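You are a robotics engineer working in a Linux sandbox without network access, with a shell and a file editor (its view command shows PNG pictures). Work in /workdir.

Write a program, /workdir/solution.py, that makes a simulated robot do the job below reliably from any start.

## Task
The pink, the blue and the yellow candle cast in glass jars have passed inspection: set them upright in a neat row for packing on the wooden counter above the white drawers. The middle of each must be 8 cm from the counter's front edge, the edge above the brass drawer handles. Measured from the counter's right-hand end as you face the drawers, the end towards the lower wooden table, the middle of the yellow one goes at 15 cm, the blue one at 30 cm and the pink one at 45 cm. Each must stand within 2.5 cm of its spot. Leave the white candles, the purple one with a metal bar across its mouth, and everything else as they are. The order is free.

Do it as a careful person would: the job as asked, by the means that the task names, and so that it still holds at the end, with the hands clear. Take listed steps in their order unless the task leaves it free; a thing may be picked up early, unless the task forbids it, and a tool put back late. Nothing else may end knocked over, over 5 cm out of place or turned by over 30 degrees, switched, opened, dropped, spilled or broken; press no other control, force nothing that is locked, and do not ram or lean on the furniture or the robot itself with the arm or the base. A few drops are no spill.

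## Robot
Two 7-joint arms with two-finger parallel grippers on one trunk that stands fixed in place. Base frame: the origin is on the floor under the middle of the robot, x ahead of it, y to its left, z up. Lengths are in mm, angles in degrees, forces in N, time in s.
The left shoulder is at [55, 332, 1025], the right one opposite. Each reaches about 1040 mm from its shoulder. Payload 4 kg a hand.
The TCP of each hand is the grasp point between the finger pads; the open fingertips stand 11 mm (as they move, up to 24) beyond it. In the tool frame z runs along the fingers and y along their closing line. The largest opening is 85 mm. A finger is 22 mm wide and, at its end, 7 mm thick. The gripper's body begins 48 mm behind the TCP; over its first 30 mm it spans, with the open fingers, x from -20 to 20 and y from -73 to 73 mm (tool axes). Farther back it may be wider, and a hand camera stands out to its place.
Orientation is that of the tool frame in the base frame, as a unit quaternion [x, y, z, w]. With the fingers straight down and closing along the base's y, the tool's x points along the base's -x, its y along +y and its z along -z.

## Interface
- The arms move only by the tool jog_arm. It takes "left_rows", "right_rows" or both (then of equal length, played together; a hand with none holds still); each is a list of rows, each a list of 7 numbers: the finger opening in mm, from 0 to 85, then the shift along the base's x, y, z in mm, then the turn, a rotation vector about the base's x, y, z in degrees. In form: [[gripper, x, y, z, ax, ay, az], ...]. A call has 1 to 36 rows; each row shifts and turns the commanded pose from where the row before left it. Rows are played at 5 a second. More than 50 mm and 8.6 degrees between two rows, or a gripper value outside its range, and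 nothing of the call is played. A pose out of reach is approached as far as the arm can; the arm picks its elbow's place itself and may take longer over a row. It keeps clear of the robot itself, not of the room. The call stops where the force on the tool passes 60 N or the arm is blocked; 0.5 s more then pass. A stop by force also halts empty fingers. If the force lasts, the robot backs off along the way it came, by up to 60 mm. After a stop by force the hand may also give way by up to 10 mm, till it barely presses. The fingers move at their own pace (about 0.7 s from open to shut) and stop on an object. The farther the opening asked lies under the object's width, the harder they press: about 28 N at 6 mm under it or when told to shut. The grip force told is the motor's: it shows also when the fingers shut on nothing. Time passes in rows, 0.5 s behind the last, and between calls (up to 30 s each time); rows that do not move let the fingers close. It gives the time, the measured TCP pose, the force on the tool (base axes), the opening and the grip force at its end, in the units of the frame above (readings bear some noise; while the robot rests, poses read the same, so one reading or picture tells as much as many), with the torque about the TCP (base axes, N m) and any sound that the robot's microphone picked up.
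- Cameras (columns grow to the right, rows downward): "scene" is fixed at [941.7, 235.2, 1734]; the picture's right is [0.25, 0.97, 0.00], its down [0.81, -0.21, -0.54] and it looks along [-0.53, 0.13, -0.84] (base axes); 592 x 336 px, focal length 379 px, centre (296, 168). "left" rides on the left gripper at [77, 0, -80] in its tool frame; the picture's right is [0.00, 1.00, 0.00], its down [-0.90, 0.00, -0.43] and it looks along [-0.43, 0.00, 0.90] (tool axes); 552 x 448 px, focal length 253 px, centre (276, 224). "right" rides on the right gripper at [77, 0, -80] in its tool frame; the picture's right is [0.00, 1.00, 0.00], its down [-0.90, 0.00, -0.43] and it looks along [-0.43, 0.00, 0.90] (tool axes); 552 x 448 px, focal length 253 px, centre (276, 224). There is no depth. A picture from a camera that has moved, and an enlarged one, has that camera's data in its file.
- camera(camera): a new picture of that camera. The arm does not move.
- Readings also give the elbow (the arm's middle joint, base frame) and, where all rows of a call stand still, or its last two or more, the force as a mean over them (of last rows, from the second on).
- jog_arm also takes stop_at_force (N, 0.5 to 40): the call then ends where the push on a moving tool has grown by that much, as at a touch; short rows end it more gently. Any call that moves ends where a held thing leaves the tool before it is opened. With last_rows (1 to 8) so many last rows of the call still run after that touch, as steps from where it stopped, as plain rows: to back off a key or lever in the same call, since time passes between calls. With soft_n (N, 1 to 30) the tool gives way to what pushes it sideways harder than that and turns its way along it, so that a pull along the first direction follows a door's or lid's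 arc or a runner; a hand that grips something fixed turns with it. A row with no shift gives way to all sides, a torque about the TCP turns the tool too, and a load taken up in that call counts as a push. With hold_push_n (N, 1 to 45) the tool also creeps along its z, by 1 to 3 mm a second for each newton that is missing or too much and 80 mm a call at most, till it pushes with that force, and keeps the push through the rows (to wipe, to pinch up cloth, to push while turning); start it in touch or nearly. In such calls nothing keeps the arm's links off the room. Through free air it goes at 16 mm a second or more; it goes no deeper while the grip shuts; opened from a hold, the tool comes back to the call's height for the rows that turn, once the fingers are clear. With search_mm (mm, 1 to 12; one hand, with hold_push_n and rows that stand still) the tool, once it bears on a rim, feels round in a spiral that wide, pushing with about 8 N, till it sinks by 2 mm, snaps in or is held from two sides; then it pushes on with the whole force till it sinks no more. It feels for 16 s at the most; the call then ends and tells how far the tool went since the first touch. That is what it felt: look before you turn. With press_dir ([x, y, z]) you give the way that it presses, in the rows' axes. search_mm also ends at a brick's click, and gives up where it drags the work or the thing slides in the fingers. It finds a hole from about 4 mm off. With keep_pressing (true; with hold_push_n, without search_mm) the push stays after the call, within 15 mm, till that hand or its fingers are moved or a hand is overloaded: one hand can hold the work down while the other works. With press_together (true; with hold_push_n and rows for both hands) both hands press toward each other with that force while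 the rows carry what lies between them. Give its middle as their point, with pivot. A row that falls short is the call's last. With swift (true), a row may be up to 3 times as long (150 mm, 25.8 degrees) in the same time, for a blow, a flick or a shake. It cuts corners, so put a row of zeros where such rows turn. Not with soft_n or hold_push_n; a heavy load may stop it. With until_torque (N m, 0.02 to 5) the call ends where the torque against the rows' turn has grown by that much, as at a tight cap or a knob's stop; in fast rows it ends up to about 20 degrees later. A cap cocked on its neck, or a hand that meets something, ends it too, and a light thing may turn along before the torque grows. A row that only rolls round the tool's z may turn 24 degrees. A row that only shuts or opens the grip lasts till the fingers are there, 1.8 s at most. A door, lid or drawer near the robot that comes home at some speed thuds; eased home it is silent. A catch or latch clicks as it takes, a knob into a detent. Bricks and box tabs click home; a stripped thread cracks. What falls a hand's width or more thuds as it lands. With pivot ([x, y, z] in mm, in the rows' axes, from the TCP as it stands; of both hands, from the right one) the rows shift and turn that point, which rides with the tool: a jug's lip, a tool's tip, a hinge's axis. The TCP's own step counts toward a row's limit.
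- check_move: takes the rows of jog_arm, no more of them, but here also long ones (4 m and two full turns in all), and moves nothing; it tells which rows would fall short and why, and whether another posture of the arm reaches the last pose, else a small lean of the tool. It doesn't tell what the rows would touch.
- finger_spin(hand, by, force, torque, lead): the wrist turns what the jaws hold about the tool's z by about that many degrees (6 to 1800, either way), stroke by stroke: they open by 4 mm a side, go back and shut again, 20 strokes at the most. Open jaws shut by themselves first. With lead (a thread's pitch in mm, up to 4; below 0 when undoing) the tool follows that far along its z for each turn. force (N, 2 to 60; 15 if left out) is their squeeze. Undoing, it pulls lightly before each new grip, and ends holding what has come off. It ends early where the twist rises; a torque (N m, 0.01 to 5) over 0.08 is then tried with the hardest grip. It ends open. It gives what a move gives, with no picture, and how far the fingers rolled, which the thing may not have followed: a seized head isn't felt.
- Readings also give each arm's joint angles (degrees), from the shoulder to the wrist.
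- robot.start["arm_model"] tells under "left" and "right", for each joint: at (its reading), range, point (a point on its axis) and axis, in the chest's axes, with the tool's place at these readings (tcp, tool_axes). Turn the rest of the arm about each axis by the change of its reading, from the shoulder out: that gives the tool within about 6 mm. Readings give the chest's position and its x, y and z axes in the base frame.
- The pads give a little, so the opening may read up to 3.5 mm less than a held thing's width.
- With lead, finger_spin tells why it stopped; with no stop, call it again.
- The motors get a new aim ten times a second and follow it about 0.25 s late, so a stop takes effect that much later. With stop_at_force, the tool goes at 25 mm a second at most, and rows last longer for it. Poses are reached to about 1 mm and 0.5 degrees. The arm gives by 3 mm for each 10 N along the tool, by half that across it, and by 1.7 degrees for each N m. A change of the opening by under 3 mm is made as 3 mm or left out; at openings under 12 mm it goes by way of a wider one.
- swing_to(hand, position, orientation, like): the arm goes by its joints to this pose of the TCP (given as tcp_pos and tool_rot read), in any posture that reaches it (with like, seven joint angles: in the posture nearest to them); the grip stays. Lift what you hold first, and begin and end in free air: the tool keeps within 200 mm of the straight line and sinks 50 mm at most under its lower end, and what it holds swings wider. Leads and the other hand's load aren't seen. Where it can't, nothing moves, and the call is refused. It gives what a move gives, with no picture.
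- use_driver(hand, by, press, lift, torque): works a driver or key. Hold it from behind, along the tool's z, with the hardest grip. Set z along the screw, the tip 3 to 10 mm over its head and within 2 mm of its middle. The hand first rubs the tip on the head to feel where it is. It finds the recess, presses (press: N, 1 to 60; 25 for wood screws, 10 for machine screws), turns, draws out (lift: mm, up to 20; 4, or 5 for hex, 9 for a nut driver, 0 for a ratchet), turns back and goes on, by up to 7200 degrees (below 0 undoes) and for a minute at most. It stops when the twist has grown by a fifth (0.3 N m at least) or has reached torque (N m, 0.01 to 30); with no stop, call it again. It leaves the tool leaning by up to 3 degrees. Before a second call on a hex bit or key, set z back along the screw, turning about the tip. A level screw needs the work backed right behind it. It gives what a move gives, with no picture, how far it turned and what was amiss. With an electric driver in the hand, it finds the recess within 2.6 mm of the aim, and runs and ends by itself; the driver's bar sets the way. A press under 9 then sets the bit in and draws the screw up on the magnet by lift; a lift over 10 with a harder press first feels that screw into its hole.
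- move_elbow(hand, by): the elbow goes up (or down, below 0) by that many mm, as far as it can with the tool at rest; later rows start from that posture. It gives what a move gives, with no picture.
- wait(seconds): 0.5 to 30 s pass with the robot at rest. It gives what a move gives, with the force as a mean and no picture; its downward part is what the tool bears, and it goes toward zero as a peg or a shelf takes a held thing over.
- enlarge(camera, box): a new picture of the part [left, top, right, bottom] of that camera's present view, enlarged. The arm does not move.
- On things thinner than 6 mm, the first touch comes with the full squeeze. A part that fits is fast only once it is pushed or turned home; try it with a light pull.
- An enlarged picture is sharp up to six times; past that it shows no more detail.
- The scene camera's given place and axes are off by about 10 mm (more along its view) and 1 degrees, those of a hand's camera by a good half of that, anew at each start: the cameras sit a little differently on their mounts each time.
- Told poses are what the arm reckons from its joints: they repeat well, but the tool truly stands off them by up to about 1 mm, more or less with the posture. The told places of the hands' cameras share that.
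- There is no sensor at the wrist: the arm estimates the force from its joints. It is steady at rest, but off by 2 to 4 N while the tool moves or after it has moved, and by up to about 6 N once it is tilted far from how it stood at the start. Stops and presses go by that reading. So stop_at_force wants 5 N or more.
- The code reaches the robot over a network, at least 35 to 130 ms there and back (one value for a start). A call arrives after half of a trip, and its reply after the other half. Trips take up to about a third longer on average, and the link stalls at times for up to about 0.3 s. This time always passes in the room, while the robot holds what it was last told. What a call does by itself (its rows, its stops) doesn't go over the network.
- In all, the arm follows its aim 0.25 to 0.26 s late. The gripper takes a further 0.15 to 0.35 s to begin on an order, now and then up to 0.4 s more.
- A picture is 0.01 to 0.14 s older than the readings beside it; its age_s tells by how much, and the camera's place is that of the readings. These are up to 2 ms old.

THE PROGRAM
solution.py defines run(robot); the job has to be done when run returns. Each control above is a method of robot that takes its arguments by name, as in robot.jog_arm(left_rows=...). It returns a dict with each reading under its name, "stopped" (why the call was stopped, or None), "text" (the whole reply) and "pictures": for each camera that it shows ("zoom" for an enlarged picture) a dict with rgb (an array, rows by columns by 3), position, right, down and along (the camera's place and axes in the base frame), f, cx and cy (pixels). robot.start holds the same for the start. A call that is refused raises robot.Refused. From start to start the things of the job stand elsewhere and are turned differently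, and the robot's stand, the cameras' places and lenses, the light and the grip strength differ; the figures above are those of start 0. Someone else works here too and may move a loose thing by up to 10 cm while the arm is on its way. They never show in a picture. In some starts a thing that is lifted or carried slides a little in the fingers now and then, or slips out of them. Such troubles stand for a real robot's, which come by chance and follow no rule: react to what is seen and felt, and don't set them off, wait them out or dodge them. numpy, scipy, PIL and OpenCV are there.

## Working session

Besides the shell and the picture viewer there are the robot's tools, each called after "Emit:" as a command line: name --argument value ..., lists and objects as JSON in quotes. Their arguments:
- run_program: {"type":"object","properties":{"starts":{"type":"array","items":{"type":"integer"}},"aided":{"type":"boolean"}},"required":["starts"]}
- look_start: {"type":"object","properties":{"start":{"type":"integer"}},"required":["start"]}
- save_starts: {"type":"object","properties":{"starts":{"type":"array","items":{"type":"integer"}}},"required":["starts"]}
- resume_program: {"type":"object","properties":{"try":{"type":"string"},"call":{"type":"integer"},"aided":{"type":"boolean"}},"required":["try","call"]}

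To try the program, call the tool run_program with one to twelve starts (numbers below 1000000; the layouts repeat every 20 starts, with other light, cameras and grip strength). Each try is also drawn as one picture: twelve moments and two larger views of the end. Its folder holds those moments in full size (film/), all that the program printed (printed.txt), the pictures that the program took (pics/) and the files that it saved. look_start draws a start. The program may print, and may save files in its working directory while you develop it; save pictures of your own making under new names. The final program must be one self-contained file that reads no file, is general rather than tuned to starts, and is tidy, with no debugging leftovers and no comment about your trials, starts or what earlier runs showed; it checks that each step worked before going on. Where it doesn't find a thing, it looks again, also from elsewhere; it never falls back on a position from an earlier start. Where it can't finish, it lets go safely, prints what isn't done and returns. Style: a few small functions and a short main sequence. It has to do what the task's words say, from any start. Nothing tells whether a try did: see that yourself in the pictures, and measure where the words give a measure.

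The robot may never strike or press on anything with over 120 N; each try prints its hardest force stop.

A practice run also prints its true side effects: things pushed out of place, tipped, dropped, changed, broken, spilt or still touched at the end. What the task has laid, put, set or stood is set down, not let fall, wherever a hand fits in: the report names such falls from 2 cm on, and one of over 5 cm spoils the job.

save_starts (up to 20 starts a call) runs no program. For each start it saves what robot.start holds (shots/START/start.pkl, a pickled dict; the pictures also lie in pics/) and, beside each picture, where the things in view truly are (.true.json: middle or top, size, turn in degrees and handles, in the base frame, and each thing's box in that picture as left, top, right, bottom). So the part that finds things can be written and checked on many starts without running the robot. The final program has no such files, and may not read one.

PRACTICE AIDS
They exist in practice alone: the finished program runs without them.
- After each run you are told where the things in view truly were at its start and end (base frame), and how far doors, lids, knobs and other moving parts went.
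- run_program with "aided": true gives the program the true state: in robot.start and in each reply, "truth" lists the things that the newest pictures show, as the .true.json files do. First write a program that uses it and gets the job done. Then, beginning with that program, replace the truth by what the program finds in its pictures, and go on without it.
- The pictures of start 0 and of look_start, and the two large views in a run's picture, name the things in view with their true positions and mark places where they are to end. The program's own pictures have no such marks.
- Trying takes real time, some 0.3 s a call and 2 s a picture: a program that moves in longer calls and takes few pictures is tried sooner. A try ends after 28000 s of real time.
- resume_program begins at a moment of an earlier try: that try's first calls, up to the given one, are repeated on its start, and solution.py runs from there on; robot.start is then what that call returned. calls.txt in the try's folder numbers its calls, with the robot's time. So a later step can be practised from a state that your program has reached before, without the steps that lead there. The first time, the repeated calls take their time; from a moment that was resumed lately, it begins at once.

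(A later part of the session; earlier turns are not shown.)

Emit:
run_program --starts '[208,210,212,213,214,215,216,217,218,219,220,222]'

```text
start 208: the program ran to its end; ended at 114 s after 102 calls; force stops 0; side effects: none; picture: runs/015_start208/film.png
truly, at the start (base frame, mm): jar candle middle [665.0, 523.0, 939.0], turned -135.0 degrees; stock counter top [537.0, 495.0, 895.0], turned -135.0 degrees; jar candle middle [552.0, 608.0, 939.0], turned -135.0 degrees; jar candle middle [728.0, 418.0, 939.0], turned 87.0 degrees; pillar candle middle [502.0, 799.0, 954.0], turned -135.0 degrees; top stock drawers stock drawer middle [606.0, 564.0, 779.0], slid to 0.0 (shut 0.0, open 475.0); candle tin lid middle [806.0, 594.0, 943.0], turned -135.0 degrees
truly, at the end (base frame, mm): jar candle middle [611.0, 349.0, 939.0], turned -153.0 degrees; stock counter top [537.0, 495.0, 895.0], turned -135.0 degrees; jar candle middle [505.0, 455.0, 939.0], turned -149.0 degrees; jar candle middle [400.0, 562.0, 939.0], turned 137.0 degrees
truly, parts that move: top stock drawers stock drawer slides from 0 (shut) to 475 (open) mm: 0 at the start, 0 to 0 on the way, 0 at the end; second stock drawers stock drawer slides from 0 (shut) to 475 (open) mm: 0 at the start, 0 to 0 on the way, 0 at the end
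moving the pink candle with the left hand
moving the yellow candle with the left hand
moving the blue candle with the left hand
all three candles stand on their spots

start 210: the program ran to its end; ended at 133 s after 107 calls; force stops 0; side effects: none; picture: runs/015_start210/film.png
truly, at the start (base frame, mm): jar candle middle [758.0, -50.0, 939.0], turned 180.0 degrees; stock counter top [630.0, 20.0, 895.0], turned 180.0 degrees; jar candle middle [738.0, 90.0, 939.0], turned 180.0 degrees; jar candle middle [735.0, -238.0, 939.0], turned 5.0 degrees
truly, at the end (base frame, mm): jar candle middle [582.0, -142.0, 939.0], turned 180.0 degrees; stock counter top [630.0, 20.0, 895.0], turned 180.0 degrees; jar candle middle [581.0, 8.0, 939.0], turned -178.0 degrees; jar candle middle [582.0, 157.0, 939.0], turned 40.0 degrees
truly, parts that move: top stock drawers stock drawer slides from 0 (shut) to 475 (open) mm: 0 at the start, 0 to 0 on the way, 0 at the end; second stock drawers stock drawer slides from 0 (shut) to 475 (open) mm: 0 at the start, 0 to 0 on the way, 0 at the end; table drawer slides from 0 (shut) to 320 (open) mm: 0 at the start, 0 to 0 on the way, 0 at the end
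moving the pink candle with the right hand
moving the yellow candle with the right hand
a candle is no longer where it was; looking again
moving the yellow candle with the right hand
moving the blue candle with the right hand
all three candles stand on their spots

start 212: the program ran to its end; ended at 140 s after 112 calls; force stops 0; side effects: none; picture: runs/015_start212/film.png
truly, at the start (base frame, mm): jar candle middle [846.0, -50.0, 939.0], turned -180.0 degrees; stock counter top [730.0, 20.0, 895.0], turned -180.0 degrees; jar candle middle [826.0, 90.0, 939.0], turned -180.0 degrees; jar candle middle [783.0, -203.0, 939.0], turned -104.0 degrees
truly, at the end (base frame, mm): jar candle middle [681.0, -139.0, 939.0], turned 175.0 degrees; stock counter top [730.0, 20.0, 895.0], turned -180.0 degrees; jar candle middle [679.0, 12.0, 939.0], turned -179.0 degrees; jar candle middle [679.0, 162.0, 939.0], turned -73.0 degrees
truly, parts that move: top stock drawers stock drawer slides from 0 (shut) to 475 (open) mm: 0 at the start, 0 to 0 on the way, 0 at the end; second stock drawers stock drawer slides from 0 (shut) to 475 (open) mm: 0 at the start, 0 to 0 on the way, 0 at the end; table drawer slides from 0 (shut) to 320 (open) mm: 0 at the start, 0 to 0 on the way, 0 at the end
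moving the pink candle with the right hand
moving the yellow candle with the right hand
the jar does not sit properly between the fingers; looking again
moving the yellow candle with the right hand
moving the blue candle with the right hand
all three candles stand on their spots

start 213: the program ran to its end; ended at 126 s after 107 calls; force stops 0; side effects: none; picture: runs/015_start213/film.png
truly, at the start (base frame, mm): jar candle middle [760.0, -24.0, 939.0], turned 180.0 degrees; stock counter top [680.0, 20.0, 895.0], turned 180.0 degrees; jar candle middle [740.0, 116.0, 939.0], turned 180.0 degrees; jar candle middle [624.0, -251.0, 939.0], turned -115.0 degrees
truly, at the end (base frame, mm): jar candle middle [632.0, -144.0, 939.0], turned 129.0 degrees; stock counter top [680.0, 20.0, 895.0], turned 180.0 degrees; jar candle middle [631.0, 6.0, 939.0], turned -162.0 degrees; jar candle middle [631.0, 156.0, 939.0], turned -82.0 degrees
truly, parts that move: top stock drawers stock drawer slides from 0 (shut) to 475 (open) mm: 0 at the start, 0 to 0 on the way, 0 at the end; table drawer slides from 0 (shut) to 320 (open) mm: 0 at the start, 0 to 0 on the way, 0 at the end; second stock drawers stock drawer slides from 0 (shut) to 475 (open) mm: 0 at the start, 0 to 0 on the way, 0 at the end
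moving the pink candle with the right hand
moving the yellow candle with the right hand
a candle is no longer where it was; looking again
moving the yellow candle with the right hand
moving the blue candle with the right hand
all three candles stand on their spots

start 214: the program ran to its end; ended at 112 s after 99 calls; force stops 0; side effects: none; picture: runs/015_start214/film.png
truly, at the start (base frame, mm): jar candle middle [811.0, 0.0, 939.0], turned 180.0 degrees; stock counter top [680.0, 70.0, 895.0], turned 180.0 degrees; jar candle middle [791.0, 140.0, 939.0], turned 180.0 degrees; jar candle middle [776.0, -129.0, 939.0], turned -147.0 degrees
truly, at the end (base frame, mm): jar candle middle [628.0, -91.0, 939.0], turned 179.0 degrees; stock counter top [680.0, 70.0, 895.0], turned 180.0 degrees; jar candle middle [628.0, 60.0, 939.0], turned -178.0 degrees; jar candle middle [629.0, 209.0, 939.0], turned -119.0 degrees
truly, parts that move: top stock drawers stock drawer slides from 0 (shut) to 475 (open) mm: 0 at the start, 0 to 0 on the way, 0 at the end; second stock drawers stock drawer slides from 0 (shut) to 475 (open) mm: 0 at the start, 0 to 0 on the way, 0 at the end
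moving the pink candle with the right hand
moving the yellow candle with the right hand
moving the blue candle with the right hand
all three candles stand on their spots

start 215: the program ran to its end; ended at 114 s after 99 calls; force stops 0; side effects: none; picture: runs/015_start215/film.png
truly, at the start (base frame, mm): jar candle middle [710.0, -8.0, 939.0], turned -180.0 degrees; stock counter top [630.0, 20.0, 895.0], turned -180.0 degrees; jar candle middle [690.0, 132.0, 939.0], turned -180.0 degrees; jar candle middle [620.0, -249.0, 939.0], turned -178.0 degrees; pillar candle middle [790.0, 302.0, 954.0], turned -180.0 degrees
truly, at the end (base frame, mm): jar candle middle [578.0, -141.0, 939.0], turned 174.0 degrees; stock counter top [630.0, 20.0, 895.0], turned -180.0 degrees; jar candle middle [578.0, 9.0, 939.0], turned -172.0 degrees; jar candle middle [578.0, 158.0, 939.0], turned -143.0 degrees
truly, parts that move: top stock drawers stock drawer slides from 0 (shut) to 475 (open) mm: 0 at the start, 0 to 0 on the way, 0 at the end; table drawer slides from 0 (shut) to 320 (open) mm: 0 at the start, 0 to 0 on the way, 0 at the end; second stock drawers stock drawer slides from 0 (shut) to 475 (open) mm: 0 at the start, 0 to 0 on the way, 0 at the end
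moving the pink candle with the right hand
moving the yellow candle with the right hand
moving the blue candle with the right hand
all three candles stand on their spots

start 216: the program ran to its end; ended at 132 s after 115 calls; force stops 0; side effects: none; picture: runs/015_start216/film.png
truly, at the start (base frame, mm): jar candle middle [757.0, 0.0, 939.0], turned 180.0 degrees; stock counter top [630.0, 70.0, 895.0], turned 180.0 degrees; jar candle middle [737.0, 140.0, 939.0], turned 180.0 degrees; jar candle middle [576.0, -193.0, 939.0], turned -113.0 degrees
truly, at the end (base frame, mm): jar candle middle [576.0, -96.0, 939.0], turned 179.0 degrees; stock counter top [630.0, 70.0, 895.0], turned 180.0 degrees; jar candle middle [578.0, 55.0, 939.0], turned -174.0 degrees; jar candle middle [577.0, 206.0, 939.0], turned -82.0 degrees
truly, parts that move: top stock drawers stock drawer slides from 0 (shut) to 475 (open) mm: 0 at the start, 0 to 0 on the way, 0 at the end; table drawer slides from 0 (shut) to 320 (open) mm: 0 at the start, 0 to 0 on the way, 0 at the end; second stock drawers stock drawer slides from 0 (shut) to 475 (open) mm: 0 at the start, 0 to 0 on the way, 0 at the end
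moving the pink candle with the right hand
moving the yellow candle with the right hand
moving the blue candle with the right hand
the jar does not sit properly between the fingers; looking again
moving the blue candle with the right hand
all three candles stand on their spots

start 217: the program ran to its end; ended at 144 s after 119 calls; force stops 0; side effects: none; picture: runs/015_start217/film.png
truly, at the start (base frame, mm): jar candle middle [760.0, -26.0, 939.0], turned 180.0 degrees; stock counter top [680.0, 70.0, 895.0], turned 180.0 degrees; jar candle middle [740.0, 114.0, 939.0], turned 180.0 degrees; jar candle middle [746.0, -183.0, 939.0], turned 113.0 degrees
truly, at the end (base frame, mm): jar candle middle [629.0, -94.0, 939.0], turned 178.0 degrees; stock counter top [680.0, 70.0, 895.0], turned 180.0 degrees; jar candle middle [628.0, 57.0, 939.0], turned 180.0 degrees; jar candle middle [628.0, 207.0, 939.0], turned 147.0 degrees
truly, parts that move: top stock drawers stock drawer slides from 0 (shut) to 475 (open) mm: 0 at the start, 0 to 0 on the way, 0 at the end; second stock drawers stock drawer slides from 0 (shut) to 475 (open) mm: 0 at the start, 0 to 0 on the way, 0 at the end
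moving the yellow candle with the right hand
a candle is no longer where it was; looking again
moving the pink candle with the right hand
moving the yellow candle with the right hand
moving the blue candle with the right hand
the jar does not sit properly between the fingers; looking again
moving the blue candle with the right hand
all three candles stand on their spots

start 218: the program ran to its end; ended at 148 s after 125 calls; force stops 0; side effects: none; picture: runs/015_start218/film.png
truly, at the start (base frame, mm): jar candle middle [760.0, -49.0, 939.0], turned 180.0 degrees; stock counter top [680.0, 70.0, 895.0], turned 180.0 degrees; jar candle middle [740.0, 91.0, 939.0], turned 180.0 degrees; jar candle middle [793.0, -187.0, 939.0], turned 122.0 degrees
truly, at the end (base frame, mm): jar candle middle [629.0, -90.0, 939.0], turned -179.0 degrees; stock counter top [680.0, 70.0, 895.0], turned 180.0 degrees; jar candle middle [629.0, 59.0, 939.0], turned -177.0 degrees; jar candle middle [630.0, 210.0, 939.0], turned 147.0 degrees
truly, parts that move: top stock drawers stock drawer slides from 0 (shut) to 475 (open) mm: 0 at the start, 0 to 0 on the way, 0 at the end; second stock drawers stock drawer slides from 0 (shut) to 475 (open) mm: 0 at the start, 0 to 0 on the way, 0 at the end
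moving the yellow candle with the right hand
moving the blue candle with the right hand
moving the pink candle with the right hand
the jar does not sit properly between the fingers; looking again
moving the pink candle with the right hand
the jar does not sit properly between the fingers; looking again
moving the pink candle with the right hand
all three candles stand on their spots

start 219: the program ran to its end; ended at 135 s after 113 calls; force stops 0; side effects: none; picture: runs/015_start219/film.png
truly, at the start (base frame, mm): jar candle middle [791.0, -50.0, 939.0], turned 180.0 degrees; stock counter top [680.0, 20.0, 895.0], turned 180.0 degrees; jar candle middle [771.0, 90.0, 939.0], turned 180.0 degrees; jar candle middle [748.0, -247.0, 939.0], turned -140.0 degrees
truly, at the end (base frame, mm): jar candle middle [627.0, -140.0, 939.0], turned 177.0 degrees; stock counter top [680.0, 20.0, 895.0], turned 180.0 degrees; jar candle middle [627.0, 9.0, 939.0], turned -175.0 degrees; jar candle middle [628.0, 160.0, 939.0], turned -111.0 degrees
truly, parts that move: top stock drawers stock drawer slides from 0 (shut) to 475 (open) mm: 0 at the start, 0 to 0 on the way, 0 at the end; table drawer slides from 0 (shut) to 320 (open) mm: 0 at the start, 0 to 0 on the way, 0 at the end; second stock drawers stock drawer slides from 0 (shut) to 475 (open) mm: 0 at the start, 0 to 0 on the way, 0 at the end
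moving the pink candle with the right hand
moving the yellow candle with the right hand
moving the blue candle with the right hand
the jar does not sit properly between the fingers; looking again
moving the blue candle with the right hand
all three candles stand on their spots

start 220: the program ran to its end; ended at 114 s after 101 calls; force stops 0; side effects: none; picture: runs/015_start220/film.png
truly, at the start (base frame, mm): jar candle middle [670.0, 529.0, 939.0], turned -135.0 degrees; stock counter top [537.0, 495.0, 895.0], turned -135.0 degrees; jar candle middle [557.0, 614.0, 939.0], turned -135.0 degrees; jar candle middle [775.0, 368.0, 939.0], turned 98.0 degrees
truly, at the end (base frame, mm): jar candle middle [613.0, 347.0, 939.0], turned -152.0 degrees; stock counter top [537.0, 495.0, 895.0], turned -135.0 degrees; jar candle middle [507.0, 453.0, 939.0], turned -149.0 degrees; jar candle middle [402.0, 560.0, 939.0], turned 129.0 degrees
truly, parts that move: top stock drawers stock drawer slides from 0 (shut) to 475 (open) mm: 0 at the start, 0 to 0 on the way, 0 at the end; second stock drawers stock drawer slides from 0 (shut) to 475 (open) mm: 0 at the start, 0 to 0 on the way, 0 at the end; table drawer slides from 0 (shut) to 320 (open) mm: 0 at the start, 0 to 0 on the way, 0 at the end
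moving the pink candle with the left hand
moving the yellow candle with the left hand
moving the blue candle with the left hand
all three candles stand on their spots

start 222: the program ran to its end; ended at 104 s after 101 calls; force stops 0; side effects: none; picture: runs/015_start222/film.png
truly, at the start (base frame, mm): jar candle middle [452.0, -593.0, 939.0], turned 135.0 degrees; stock counter top [424.0, -467.0, 895.0], turned 135.0 degrees; jar candle middle [537.0, -480.0, 939.0], turned 135.0 degrees; jar candle middle [319.0, -691.0, 939.0], turned -44.0 degrees; candle tin lid middle [523.0, -735.0, 943.0], turned 135.0 degrees; candle tin middle [523.0, -735.0, 920.0], turned 135.0 degrees; fragrance bottle cap middle [516.0, -898.0, 988.0], turned -135.0 degrees
truly, at the end (base frame, mm): jar candle middle [274.0, -538.0, 939.0], turned 125.0 degrees; stock counter top [424.0, -467.0, 895.0], turned 135.0 degrees; jar candle middle [380.0, -434.0, 939.0], turned 135.0 degrees; jar candle middle [487.0, -328.0, 939.0], turned 10.0 degrees
truly, parts that move: top stock drawers stock drawer slides from 0 (shut) to 475 (open) mm: 0 at the start, 0 to 0 on the way, 0 at the end; second stock drawers stock drawer slides from 0 (shut) to 475 (open) mm: 0 at the start, 0 to 0 on the way, 0 at the end
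moving the pink candle with the right hand
moving the yellow candle with the right hand
moving the blue candle with the right hand
all three candles stand on their spots
```

```bash
cd /workdir && cat solution.py
```

```text
"""Sets the yellow, blue and pink jar candles in a row along the counter's front edge.

Lengths are in mm, angles in degrees, points in the base frame. A jar's place is the middle of its rim.
"""
from contextlib import suppress
from itertools import permutations, product

import cv2
import numpy as np
from numpy.linalg import norm
from scipy.optimize import least_squares
from scipy.spatial.transform import Rotation

# The job: how far each candle goes from the counter's right-hand end, and all from its front edge.
FROM_END = {"yellow": 150, "blue": 300, "pink": 450}
FROM_FRONT, TOLERANCE = 80, 10
MOST_MOVES = 15

# The things. A tint is (log red/green, log green/blue), less that of the counter's wood.
COUNTER_HEIGHT, SLAB = 895, 20
JAR_HEIGHT, JAR_RADIUS, RIM_RADIUS, WAX_DEPTH = 88, 40, 38, 20
WAX_TINTS = {  # middle and spread, which takes in overexposed wax
    "yellow": ((-0.14, 0.04), (0.12, 0.13)),
    "blue": ((-0.48, -0.5), (0.2, 0.2)),
    "pink": ((0.02, -0.44), (0.18, 0.15)),
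}
GREY_TINT = (-0.22, -0.45)

# The hand, in tool axes. Its outline is a set of balls (x, y, z, radius).
CAMERA = {"position": (77, 0, -80), "right": (0, 1, 0), "down": (-0.903, 0, -0.43), "along": (-0.43, 0, 0.903)}
WRIST, REACH = (0, 0, -310), (290, 705)
OUTLINE = np.array([(0, 46, 0, 13), (0, -46, 0, 13), (0, 54, -35, 18), (0, -54, -35, 18),
                    (0, 54, -70, 22), (0, -54, -70, 22), (-38, 0, -103, 27)])
FINGERTIPS = [(-8.5, -42.6, 10), (9.5, -46.6, 10), (-8.5, 42.6, 10), (9.5, 46.6, 10)]  # innermost and top corners
OPEN, SQUEEZE = 85, 68

# Heights of the grasp point over a jar's rim, and of a carried jar over the counter.
GRASP, CLOSE, HOVER = -18, 26, 100
LOW, HIGH = 16, 135

# Distances from the front edge at which a jar may travel along the counter: along the row or just behind it.
LANES = range(55, 225, 15)

UP = np.array([0.0, 0.0, 1.0])


class Setback(Exception):
    """A step did not work."""


def unit(heading):
    angle = np.radians(heading)
    return np.stack([np.cos(angle), np.sin(angle), 0 * angle], -1)


def apart(a, b):
    """Level distance."""
    return norm((a - b)[..., :2], axis=-1)


def attitude(heading, tilt):
    """Fingers leaning forward from straight down, closing level, with the camera on top."""
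    return Rotation.from_euler("ZYX", [heading, -tilt, 180], degrees=True)


class Counter:
    """The counter's front right corner and the heading from its front to its back."""

    def __init__(self, corner, heading):
        self.corner, self.heading = np.array([*corner[:2], COUNTER_HEIGHT]), heading
        self.back, self.left = unit(heading), unit(heading + 90)

    def at(self, back, left, up=0):
        return self.corner + np.multiply.outer(back, self.back) + np.multiply.outer(left, self.left) + up * UP

    def locate(self, point):
        return (point - self.corner) @ self.back, (point - self.corner) @ self.left

    def from_point(self, point):
        """The same front edge, with the corner put in front of this point."""
        return Counter(self.at(0, self.locate(point)[1]), self.heading)

    def spot(self, name):
        return self.at(FROM_FRONT, FROM_END[name], JAR_HEIGHT)


# ---------------------------------------------------------------- seeing

def project(pic, points):
    rays = points - pic["position"]
    scale = pic["f"] / np.maximum(rays @ pic["along"], 1e-3)
    return pic["cx"] + scale * (rays @ pic["right"]), pic["cy"] + scale * (rays @ pic["down"])


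def sample(pic, image, points):
    """The image's values at a grid of points in space; NaN outside the picture."""
    cols, rows = (np.float32(np.clip(pixels - 0.5, -9, 9999)) for pixels in project(pic, points))
    return cv2.remap(np.float32(image), cols, rows, cv2.INTER_LINEAR, borderValue=np.nan)


def tint(pic):
    """Colour relative to the wood in the picture, which takes out brightness and colour cast. NaN without wood."""
    logs = np.log(cv2.GaussianBlur(np.float32(pic["rgb"]), (0, 0), 0.6) + 3)
    ratios = logs[..., :2] - logs[..., 1:]
    wood = ratios[(ratios[..., 0] > 0.02) & (ratios[..., 1] > 0.22) & (logs[..., 1] > 4.2)]
    if len(wood) < 500:
        return ratios * np.nan
    return ratios - np.median(wood[wood[:, 1] >= np.median(wood[:, 1]) - 0.03], axis=0)


def find_edge(pic, origin, headings, span, window, step, shortest):
    """The best straight edge at which wood begins, going from origin along one of the headings.

    span is its extent to the left of that way and window the distances tried.
    The edge comes as a Counter that has it for its front; None if there is none.
    """
    wood = tint(pic)[..., 1] > -0.24
    along, across = np.arange(*span, 5.0), np.arange(*window, step)
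    best, found = 0, None
    for heading in headings:
        strip = origin + along[:, None, None] * unit(heading + 90) + across[:, None] * unit(heading)
        values = sample(pic, wood, strip)
        rise = values[:, 4:] - values[:, :-4]
        score = np.convolve(np.nansum(rise - 0.3, axis=0), [0.15, 0.2, 0.3, 0.2, 0.15], "same")
        i = score.argmax()
        if score[i] > best and 5 * np.sum(rise[:, i] > 0.5) >= shortest:
            best, found = score[i], Counter(origin + across[i + 2] * unit(heading), heading)
    return found


def find_jars(pic, counter, depth=520, length=660, least=0.05):
    """The candles on that much of the counter, each as a grey ring of glass over a disc of its wax."""
    step = 1.5
    grid = counter.at(*np.mgrid[-40:depth:step, -40:length:step], JAR_HEIGHT)
    tints = tint(pic)
    colour = sample(pic, np.minimum(norm(tints - GREY_TINT, axis=-1), 0.45), grid)
    radius = step * np.hypot(*np.mgrid[-32:33, -32:33])
    inner, rim, outer = (np.exp(-((radius - RIM_RADIUS - off) / 1.5) ** 2) for off in (-4, 0, 4))
    ring = cv2.filter2D(np.nan_to_num(colour, nan=0.3), -1, ((inner + outer) / 2 - rim) / rim.sum())
    disc = (radius < 30) / np.sum(radius < 30)
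    jars = {}
    for name, (wax, spread) in WAX_TINTS.items():
        alike = sample(pic, norm((cv2.blur(tints, (3, 3)) - wax) / spread, axis=-1) < 1, grid - WAX_DEPTH * UP)
        score = ring * cv2.filter2D(np.nan_to_num(alike), -1, disc)
        if score.max() > least:
            jars[name] = grid.reshape(-1, 3)[score.argmax()]
    return jars


def fit_rim(pic, middle):
    """A jar's exact place from close by; the rim's size gives its height. None if no rim is near middle."""
    colour = norm(tint(pic) - GREY_TINT, axis=-1)
    spokes, view = unit(np.arange(0, 360, 5.0)), middle - pic["position"]
    offsets = np.mgrid[-6:7, -6:7, -9:10].reshape(3, -1).T @ [(1, 0, 0), (0, 1, 0), 1.5 * view / view[2]]
    for step in (2, 0.25):
        tried = middle + step * offsets
        inner, rim, outer = (sample(pic, colour, tried[:, None] + (RIM_RADIUS + off) * spokes) for off in (-3, 0, 3))
        dip = np.nan_to_num(np.minimum(inner, outer) + outer - 2 * rim)
        score = np.tanh(np.maximum(dip, 0) / 0.3).mean(axis=1)
        middle = tried[score.argmax()]
    return middle if score.max() > 0.3 else None


def find_fingertips(image):
    """The innermost column and the top row of the left fingertip, then of the right one, as dark shapes."""
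    zoom, top, bottom = 4, 225, 335
    band = cv2.resize(np.float32(image[top:bottom]), None, fx=zoom, fy=zoom, interpolation=cv2.INTER_CUBIC)
    band = cv2.GaussianBlur(band, (0, 0), 2)
    labels = cv2.connectedComponents(np.uint8(band < 0.7 * np.percentile(band, 60)))[1]
    middle, found = labels.shape[1] // 2, []
    for first, innermost in ((middle - 170 * zoom, np.max), (middle + 50 * zoom, np.min)):
        part = labels[:, first:first + 120 * zoom]
        rows, cols = np.nonzero(part == np.bincount(part[-1], part[-1] > 0).argmax())
        tip = rows < rows.min() + 42 * zoom
        found += [(first + innermost(cols[tip]) + 0.5) / zoom, top + rows.min() / zoom]
    return np.array(found)


def remount(pic, mount):
    """The picture with its camera shifted along its own axes and rolled about its view."""
    axes = np.array([pic["right"], pic["down"], pic["along"]])
    right, down = Rotation.from_rotvec(mount[3] * axes[2], degrees=True).apply(axes[:2])
    return {**pic, "position": pic["position"] + mount[:3] @ axes, "right": right, "down": down}


def fit_mount(pic, seen):
    """The shift and roll of a hand camera that put the open fingertips where they are seen."""
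    def misfit(mount):
        cols, rows = project(remount({**pic, **CAMERA}, mount), FINGERTIPS)
        return [cols[0], rows[1], cols[2], rows[3]] - seen

    return least_squares(misfit, np.zeros(4)).x


# ---------------------------------------------------------------- the arm

class Arm:
    def __init__(self, robot, hand):
        self.robot, self.hand, self.reading = robot, hand, robot.start
        self.model = robot.start["arm_model"][hand]
        self.shoulder = np.add(self.model["point"][1], robot.start["chest position"])
        self.opening, self.mount = OPEN, None

    @property
    def position(self):
        return np.array(self.reading[f"{self.hand}_tcp_pos"])

    @property
    def rotation(self):
        return Rotation.from_quat(self.reading[f"{self.hand}_tool_rot"])

    @property
    def width(self):
        return self.reading[f"{self.hand}_gripper_width"]

    def holds(self):
        return self.opening == SQUEEZE and SQUEEZE + 4 < self.width < 2 * JAR_RADIUS + 2

    def bearing(self, point):
        x, y, _ = point - self.shoulder
        return np.degrees(np.arctan2(y, x))

    def reaches(self, position, rotation):
        return REACH[0] < norm(position + rotation.apply(WRIST) - self.shoulder) < REACH[1]

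    def jog(self, rows, **guard):
        for first in range(0, len(rows), 36):
            self.reading = self.robot.jog_arm(**{f"{self.hand}_rows": rows[first:first + 36]}, **guard)
            print("   ", self.hand, self.reading["t"], self.position, self.width, self.reading[f"{self.hand}_grip_force"], self.reading[f"{self.hand}_ft_force"], self.reading[f"{self.hand}_elbow"], self.reading["stopped"] or "", file=open("log.txt", "a"))  # DEV
            if self.reading["stopped"]:
                raise Setback(f"the {self.hand} arm stopped: {self.reading['stopped']}")

    def move(self, *poses, speed=200, **guard):
        """Goes straight from one (position, rotation) to the next."""
        rows = []
        for (start, before), (end, after) in zip([(self.position, self.rotation), *poses], poses):
            step = np.r_[end - start, (after * before.inv()).as_rotvec(degrees=True)]
            count = int(max(norm(step[:3]) * 5 / speed, norm(step[3:]) / 8)) + 1
            rows += [[self.opening, *(step / count).tolist()]] * count
        self.jog(rows, **guard)

    def move_to_height(self, height, **how):
        self.move((np.r_[self.position[:2], height], self.rotation), **how)

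    def grip(self, opening):
        self.opening = opening
        self.jog([[opening, 0, 0, 0, 0, 0, 0]] * 3)

    def picture(self):
        pic = self.robot.camera(camera=self.hand)["pictures"][self.hand]
        return pic if self.mount is None else remount(pic, self.mount)

    def look_from(self, point):
        """A picture downward from this point, with the hand leaning no more than its reach needs."""
        for tilt in (22, 30, 38, 46):
            rotation = attitude(self.bearing(point), tilt)
            position = point - rotation.apply(CAMERA["position"])
            if self.reaches(position, rotation):
                break
        self.move((position, rotation))
        return self.picture()

    def rest(self, counter, heading):
        """Draws the hand back in front of its shoulder, away from the wall beside the counter."""
        place = np.r_[(0.8 * self.shoulder + 260 * counter.back)[:2], COUNTER_HEIGHT + 285]
        self.move((place, attitude(heading, 0)))

    def wake(self, counter):
        """Turns the camera to the front, the way round that the wrist allows."""
        side = np.sign(self.model["at"][6] * self.model["axis"][6][2])
        self.rest(counter, 90 * side)
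        self.rest(counter, counter.heading)


def calibrate(arm, counter, left=200):
    """Finds how the hand camera really sits. Only the fingers stay dark in views of different places."""
    arm.mount, brightest, seen = None, 0, []
    for back, aside in ((260, 60), (210, -10), (270, -70), (180, -130), (170, 50), (290, 0), (230, -160), (140, -50)):
        pic = arm.look_from(counter.at(back, left + aside, 330))
        brightest = np.maximum(brightest, pic["rgb"].max(axis=-1))
        seen.append(find_fingertips(brightest))
        mount = fit_mount(pic, seen[-1])
        print("    mount", mount.round(1), file=open("log.txt", "a"))  # DEV
        if len(seen) >= 3 and np.ptp(seen[-3:], axis=0).max() < 1.2 and np.all(abs(mount) < [20, 20, 35, 2]):
            arm.mount = mount
            return
    raise Setback(f"the {arm.hand} camera does not show its fingertips")


# ---------------------------------------------------------------- finding the counter and the candles

def sight_counter(robot, arms):
    """The counter's front edge, roughly, with its "corner" in front of the rightmost candle in view."""
    for _ in range(3):
        for camera in ("scene", "left", "right"):
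            pic = robot.camera(camera=camera)["pictures"][camera]
            jars = list(find_jars(pic, Counter((100, -900), 0), 1100, 1800, least=0.033).values())
            if not jars:
                continue
            x, y, _ = np.mean(jars, axis=0)
            headings = np.degrees(np.arctan2(y, x)) + np.arange(-45, 46, 1.5)
            front = find_edge(pic, np.array([x, y, COUNTER_HEIGHT]), headings, (-400, 400), (-420, 0), 5.0, 250)
            if front:
                return front.from_point(min(jars, key=lambda jar: jar @ front.left))
        for arm in arms:
            arm.move((arm.position * [0.9, 1, 1] + 50 * UP, arm.rotation))
    raise Setback("the counter with the candles is not in view")


def measure_counter(arm, rough):
    """The counter, exactly. Its end shows against the table only from beyond it, where the gap is seen."""
    turns = np.arange(-4, 4.1, 0.25)
    for left in range(-120, -700, -55):
        pic = arm.look_from(rough.at(150, left, 340))
        end = find_edge(pic, rough.at(0, left, -SLAB), rough.heading + 90 + turns, (-450, 0), (0, 220), 1.0, 200)
        if end:
            break
    else:
        raise Setback("the counter's right-hand end was not found")
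    rough = rough.from_point(end.corner)
    for view in ((10, 280, 400), (60, 380, 400), (60, 180, 400)):
        pic = arm.look_from(rough.at(*view))
        front = find_edge(pic, rough.corner, rough.heading + turns, (20, 600), (-80, 80), 1.0, 250)
        if front:
            return front.from_point(end.corner)
    raise Setback("the counter's front edge was not found")


def survey(arm, counter):
    """The places of the candles, from as many views as it takes to see them all."""
    if arm.mount is None:
        calibrate(arm, counter)
    jars = {}
    for view in ((10, 280, 400), (10, 110, 400), (170, 280, 370), (10, 430, 400), (170, 110, 370), (170, 430, 340)):
        jars.update(find_jars(arm.look_from(counter.at(*view)), counter))
        if len(jars) == len(FROM_END):
            break
    print("    jars", {n: np.round(counter.locate(p)).tolist() for n, p in jars.items()}, file=open("log.txt", "a"))  # DEV
    return jars


def undone(counter, jars):
    return [name for name in FROM_END if name not in jars or apart(jars[name], counter.spot(name)) > TOLERANCE]


# ---------------------------------------------------------------- planning

def subdivide(corners, step):
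    legs = (np.linspace(a, b, int(apart(a, b) / step) + 2)[1:] for a, b in zip(corners, corners[1:]))
    return np.concatenate([corners[:1], *legs])


def plan_route(counter, start, goal, others):
    """(cost, stops, lift) for carrying a jar: low and round the other jars if there is room, else over them."""
    if any(apart(goal, other) < 2 * JAR_RADIUS + 12 for other in others):
        return np.inf, None, None
    first, last = counter.locate(start)[1], counter.locate(goal)[1]
    best = 3000, np.array([start, goal]), HIGH
    for lane, lead, tail in product(LANES, *[(0, 0.2, 0.45)] * 2):
        turns = first + lead * (last - first), last - tail * (last - first)
        corners = [start, *(counter.at(lane, turn, JAR_HEIGHT) for turn in turns), goal]
        track = subdivide(corners, 5)
        cost = apart(track[1:], track[:-1]).sum()
        for other in others:
            gap = apart(track, other) - 2 * JAR_RADIUS
            cost += np.inf if gap.min() < min(15, gap[0] - 1) else np.sum(np.maximum(40 - gap, 0) ** 2) / 20
        if cost < best[0]:
            best = cost, subdivide(corners, 70), LOW
    return best


def plan_next(counter, jars):
    """The name, stops and lift of the first move in the easiest order."""
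    best = np.inf, None
    for order in permutations(undone(counter, jars)):
        places, routes = dict(jars), []
        for name in order:
            start = places.pop(name)
            routes.append(plan_route(counter, start, counter.spot(name), list(places.values())))
            places[name] = counter.spot(name)
        cost = sum(route[0] for route in routes)
        if cost < best[0]:
            best = cost, (order[0], *routes[0][1:])
    if best[1] is None:
        raise Setback("the candles stand on each other's spots")
    return best[1]


def plan_stance(arm, place, tilt, others):
    """(cost, rotation) for holding a jar at this place: within reach and with the hand clear of other jars."""
    best, position = (np.inf, None), place + GRASP * UP
    for swing in range(-60, 61, 10):
        rotation = attitude(arm.bearing(place) + swing, tilt)
        if not (arm.reaches(position, rotation) and arm.reaches(place + 60 * UP, rotation)):
            continue
        balls, cost = position + rotation.apply(OUTLINE[:, :3]), abs(swing) / 5
        for other in others:
            beside, above = np.maximum([apart(balls, other) - JAR_RADIUS, balls[:, 2] - other[2]], 0)
            cost += max(20 - np.min(np.hypot(beside, above) - OUTLINE[:, 3]), 0) ** 2 / 4
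        if cost < best[0]:
            best = cost, rotation
    return best


def plan_hold(arms, stops, others):
    """The arm and its rotations at both ends of a move. The first arm is preferred; the tilt stays the same."""
    best = np.inf, None
    for arm, tilt in product(arms, range(20, 61, 5)):
        ends = [plan_stance(arm, place, tilt, others) for place in (stops[0], stops[-1])]
        cost = ends[0][0] + ends[1][0] + abs(tilt - 30) / 2 + 30 * (arm is not arms[0])
        if cost < best[0]:
            best = cost, (arm, ends[0][1], ends[1][1])
    if best[1] is None:
        raise Setback("a candle is out of reach")
    return best[1]


# ---------------------------------------------------------------- moving a candle

def close_in(arm, counter, jars, name, rotation):
    """Brings the open hand exactly over a jar, making sure on the way that no jar has been moved."""
    place = jars[name]
    for height in (HOVER, CLOSE, CLOSE, CLOSE, CLOSE):
        arm.move((place + height * UP, rotation))
        pic = arm.picture()
        place, seen = fit_rim(pic, place), find_jars(pic, counter, least=0.09)
        if place is None or any(apart(seen[other], jars[other]) > 20 for other in seen):
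            raise Setback("a candle is no longer where it was")
        print("    rim", place.round(1), file=open("log.txt", "a"))  # DEV
        if abs(place[2] - jars[name][2]) > 10:
            arm.mount = None
            raise Setback(f"the {name} jar's rim is seen at a wrong height")
        if height == CLOSE and apart(place, arm.position) < 2:
            return place
    raise Setback(f"the hand does not settle over the {name} jar")


def held_jar(arm):
    """The place of the jar, which has to be between the fingers, about as deep as it was taken."""
    expected = arm.position - GRASP * UP
    place = fit_rim(arm.picture(), expected)
    print("    held", None if place is None else (place - arm.position).round(1), file=open("log.txt", "a"))  # DEV
    if place is None or norm(place - expected) > 9:
        raise Setback("the jar does not sit properly between the fingers")
    return place


def pick_up(arm, place, rotation, lift):
    arm.move((place + GRASP * UP, rotation), speed=25, stop_at_force=8)
    held_jar(arm)
    arm.grip(SQUEEZE)
    if not arm.holds():
        raise Setback("the fingers did not close on the jar")
    arm.move_to_height(arm.position[2] + lift, speed=40)
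    held_jar(arm)


def carry(arm, stops, rotation):
    """Goes from stop to stop, turning evenly and checking the hold at each, and centres the jar on the last."""
    height, start = arm.position[2], arm.rotation
    turn = (rotation * start.inv()).as_rotvec()
    ways = np.cumsum(apart(stops[1:], stops[:-1]))
    for stop, way in zip(stops[1:], ways):
        arm.move((np.r_[stop[:2], height], Rotation.from_rotvec(turn * way / ways[-1]) * start), speed=80)
        place = held_jar(arm)
    arm.move((arm.position + (stops[-1] - place) * [1, 1, 0], rotation), speed=40)


def set_down(arm, level):
    """Lowers the jar until the counter bears it. A touch above the level at which it was taken is tried again."""
    for _ in range(4):
        before = arm.position[2]
        with suppress(Setback):
            arm.move_to_height(level - 4, speed=12, stop_at_force=6)
        if arm.position[2] < level + 4 or arm.position[2] > before - 2:
            return


def let_go(arm):
    """Opens the fingers and leaves straight upward."""
    arm.grip(OPEN)
    arm.move_to_height(max(arm.position[2], COUNTER_HEIGHT + JAR_HEIGHT + HOVER), speed=80)


def move_next(arms, counter, jars):
    """Moves one candle to its spot. The arm that did it is first in arms afterwards."""
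    if len(jars) < len(FROM_END):
        arms[0].mount = None
        raise Setback("a candle is not to be seen")
    name, stops, lift = plan_next(counter, jars)
    arm, taking, leaving = plan_hold(arms, stops, [jars[other] for other in jars if other != name])
    print(f"moving the {name} candle with the {arm.hand} hand")
    print("   ", name, arm.hand, taking.as_euler("ZYX", True).round(), leaving.as_euler("ZYX", True).round(), lift, [np.round(counter.locate(c)).astype(int).tolist() for c in stops], file=open("log.txt", "a"))  # DEV
    if arm is not arms[0]:
        arms[0].rest(counter, counter.heading)
        arms.reverse()
        calibrate(arm, counter)
    try:
        place = close_in(arm, counter, jars, name, taking)
        pick_up(arm, place, taking, lift)
        carry(arm, stops, leaving)
    finally:
        if arm.holds():
            set_down(arm, place[2] + GRASP)
        let_go(arm)


def prepare(robot):
    """The arms, with the one nearer to the counter's right-hand end first, and the counter."""
    arms = [Arm(robot, "right"), Arm(robot, "left")]
    rough = sight_counter(robot, arms)
    arms.sort(key=lambda arm: apart(arm.shoulder, rough.at(0, -200)))
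    for arm in reversed(arms):
        arm.wake(rough)
    calibrate(arms[0], rough, left=0)
    print("    rough", rough.corner.round(), rough.heading, file=open("log.txt", "a"))  # DEV
    return arms, measure_counter(arms[0], rough)


def run(robot):
    to_do = list(FROM_END)
    try:
        arms, counter = prepare(robot)
        print("    counter", counter.corner.round(1), counter.heading, file=open("log.txt", "a"))  # DEV
        for moves_left in range(MOST_MOVES, -1, -1):
            jars = survey(arms[0], counter)
            to_do = undone(counter, jars)
            if not to_do or not moves_left:
                break
            try:
                move_next(arms, counter, jars)
            except Setback as setback:
                print(f"{setback}; looking again")
        arms[0].rest(counter, counter.heading)
    except (Setback, robot.Refused) as problem:
        print(f"giving up: {problem}")
    print(f"not done: {', '.join(to_do)}" if to_do else "all three candles stand on their spots")
```

```bash
cd /workdir && cat dev/stats.py && python3 dev/stats.py 'runs/015*'
```

```text
from ds import *
for r in sorted(glob.glob(sys.argv[1])):
    L=open(r+'/log.txt').read().splitlines()
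    nm=sum('mount' in l for l in L); rims=np.array([nums(l)[2] for l in L if l.startswith('    rim')])
    i=[k for k,l in enumerate(L) if l.startswith('    rough')][0]; j=[k for k,l in enumerate(L) if l.startswith('    counter')][0]
    held=[nums(l) for l in L if l.startswith('    held')]
    odd=[h.tolist() if len(h) else None for h in held if not len(h) or np.linalg.norm(h-[0,0,18])>4]
    mv=[l for l in L if l.startswith('    left') or l.startswith('    right')]
    F=np.array([nums(re.findall(r'\[([^\]]*)\]',l)[1]) for l in mv])
    rel=[]; prev=85
    for l in mv:
        z=nums(l[l.index('['):l.index(']')])[2]; w=nums(l[l.index(']'):])[0]
        if prev<83 and w>83: rel.append(round(z))
        prev=w
    stops={l[l.index('stopped'):][28:70] for l in mv if 'stopped' in l and 'changed by as much' not in l}
    print(r[5:],'cal',nm,'views',j-i-1,'rimz',rims.min(),rims.max(),'F',np.abs(F).max(),'rel',rel,'odd',odd,stops or '')
015_start208 cal 5 views 2 rimz 982.6 987.1 F 5.6 rel [972, 970, 965] odd [[-0.8, -1.3, 10.9]] 
015_start210 cal 4 views 2 rimz 983.8 986.0 F 5.3 rel [966, 967, 966] odd [] 
015_start212 cal 3 views 2 rimz 983.4 986.0 F 5.6 rel [970, 986, 967, 966] odd [[-1.4, -1.0, 11.6], [-2.1, -0.8, 10.1], [-1.5, -0.7, 11.6], [-1.5, -1.4, 11.2], [-0.8, -0.9, 11.6], [-0.7, -1.1, 13.9], [0.6, -0.5, -3.0]] 
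015_start213 cal 4 views 2 rimz 984.1 986.8 F 5.1 rel [967, 965, 966] odd [] 
015_start214 cal 3 views 3 rimz 980.4 985.2 F 3.5 rel [965, 967, 966] odd [] 
015_start215 cal 4 views 2 rimz 984.5 986.8 F 4.6 rel [968, 968, 966] odd [] 
015_start216 cal 4 views 2 rimz 981.5 985.2 F 6.3 rel [965, 964, 983, 965] odd [[2.6, 1.9, -0.4]] 
015_start217 cal 3 views 2 rimz 978.5 982.6 F 4.5 rel [964, 963, 980, 961] odd [[1.4, -1.5, 14.2], [10.7, 6.2, 3.4]] 
015_start218 cal 3 views 2 rimz 984.5 986.8 F 5.6 rel [968, 966, 983, 981, 966] odd [[0.1, 0.3, 1.9], [-0.2, -0.6, 10.5], [-0.6, -0.0, 10.9], [-1.0, 0.6, 10.9], [-0.2, -0.6, 10.9], [-0.7, 0.0, 10.9], [-0.6, -0.5, 3.0]] 
015_start219 cal 4 views 2 rimz 983.8 986.0 F 6.7 rel [967, 967, 985, 967] odd [[-0.3, -1.2, -1.5]] 
015_start220 cal 3 views 2 rimz 983.4 986.0 F 4.4 rel [966, 966, 966] odd [] 
015_start222 cal 4 views 2 rimz 983.8 986.4 F 5.9 rel [968, 967, 967] odd [] 
```

```bash
cd /workdir && cp solution.py dev/sol_v3_dev.py && sed -i '/# DEV/d' solution.py && python3 -m py_compile solution.py && grep -n "open(\|DEV\|log" solution.py; awk 'length>120{print FILENAME": "FNR": "length}' solution.py; wc -l solution.py; python3 -m pyflakes solution.py 2>&1 | head; ls runs/015_start217 runs/015_start217/film
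```

```text
19:# The things. A tint is (log red/green, log green/blue), less that of the counter's wood.
103:    logs = np.log(cv2.GaussianBlur(np.float32(pic["rgb"]), (0, 0), 0.6) + 3)
104:    ratios = logs[..., :2] - logs[..., 1:]
105:    wood = ratios[(ratios[..., 0] > 0.02) & (ratios[..., 1] > 0.22) & (logs[..., 1] > 4.2)]
529 solution.py
python3.13: No module named pyflakes
runs/015_start217:
calls.txt
film
film.png
log.txt
pics
printed.txt
solution.py

runs/015_start217/film:
00_0s.png
01_7s.png
02_19s.png
03_36s.png
04_50s.png
05_61s.png
06_74s.png
07_86s.png
08_98s.png
09_120s.png
10_136s.png
11_144s.png
```

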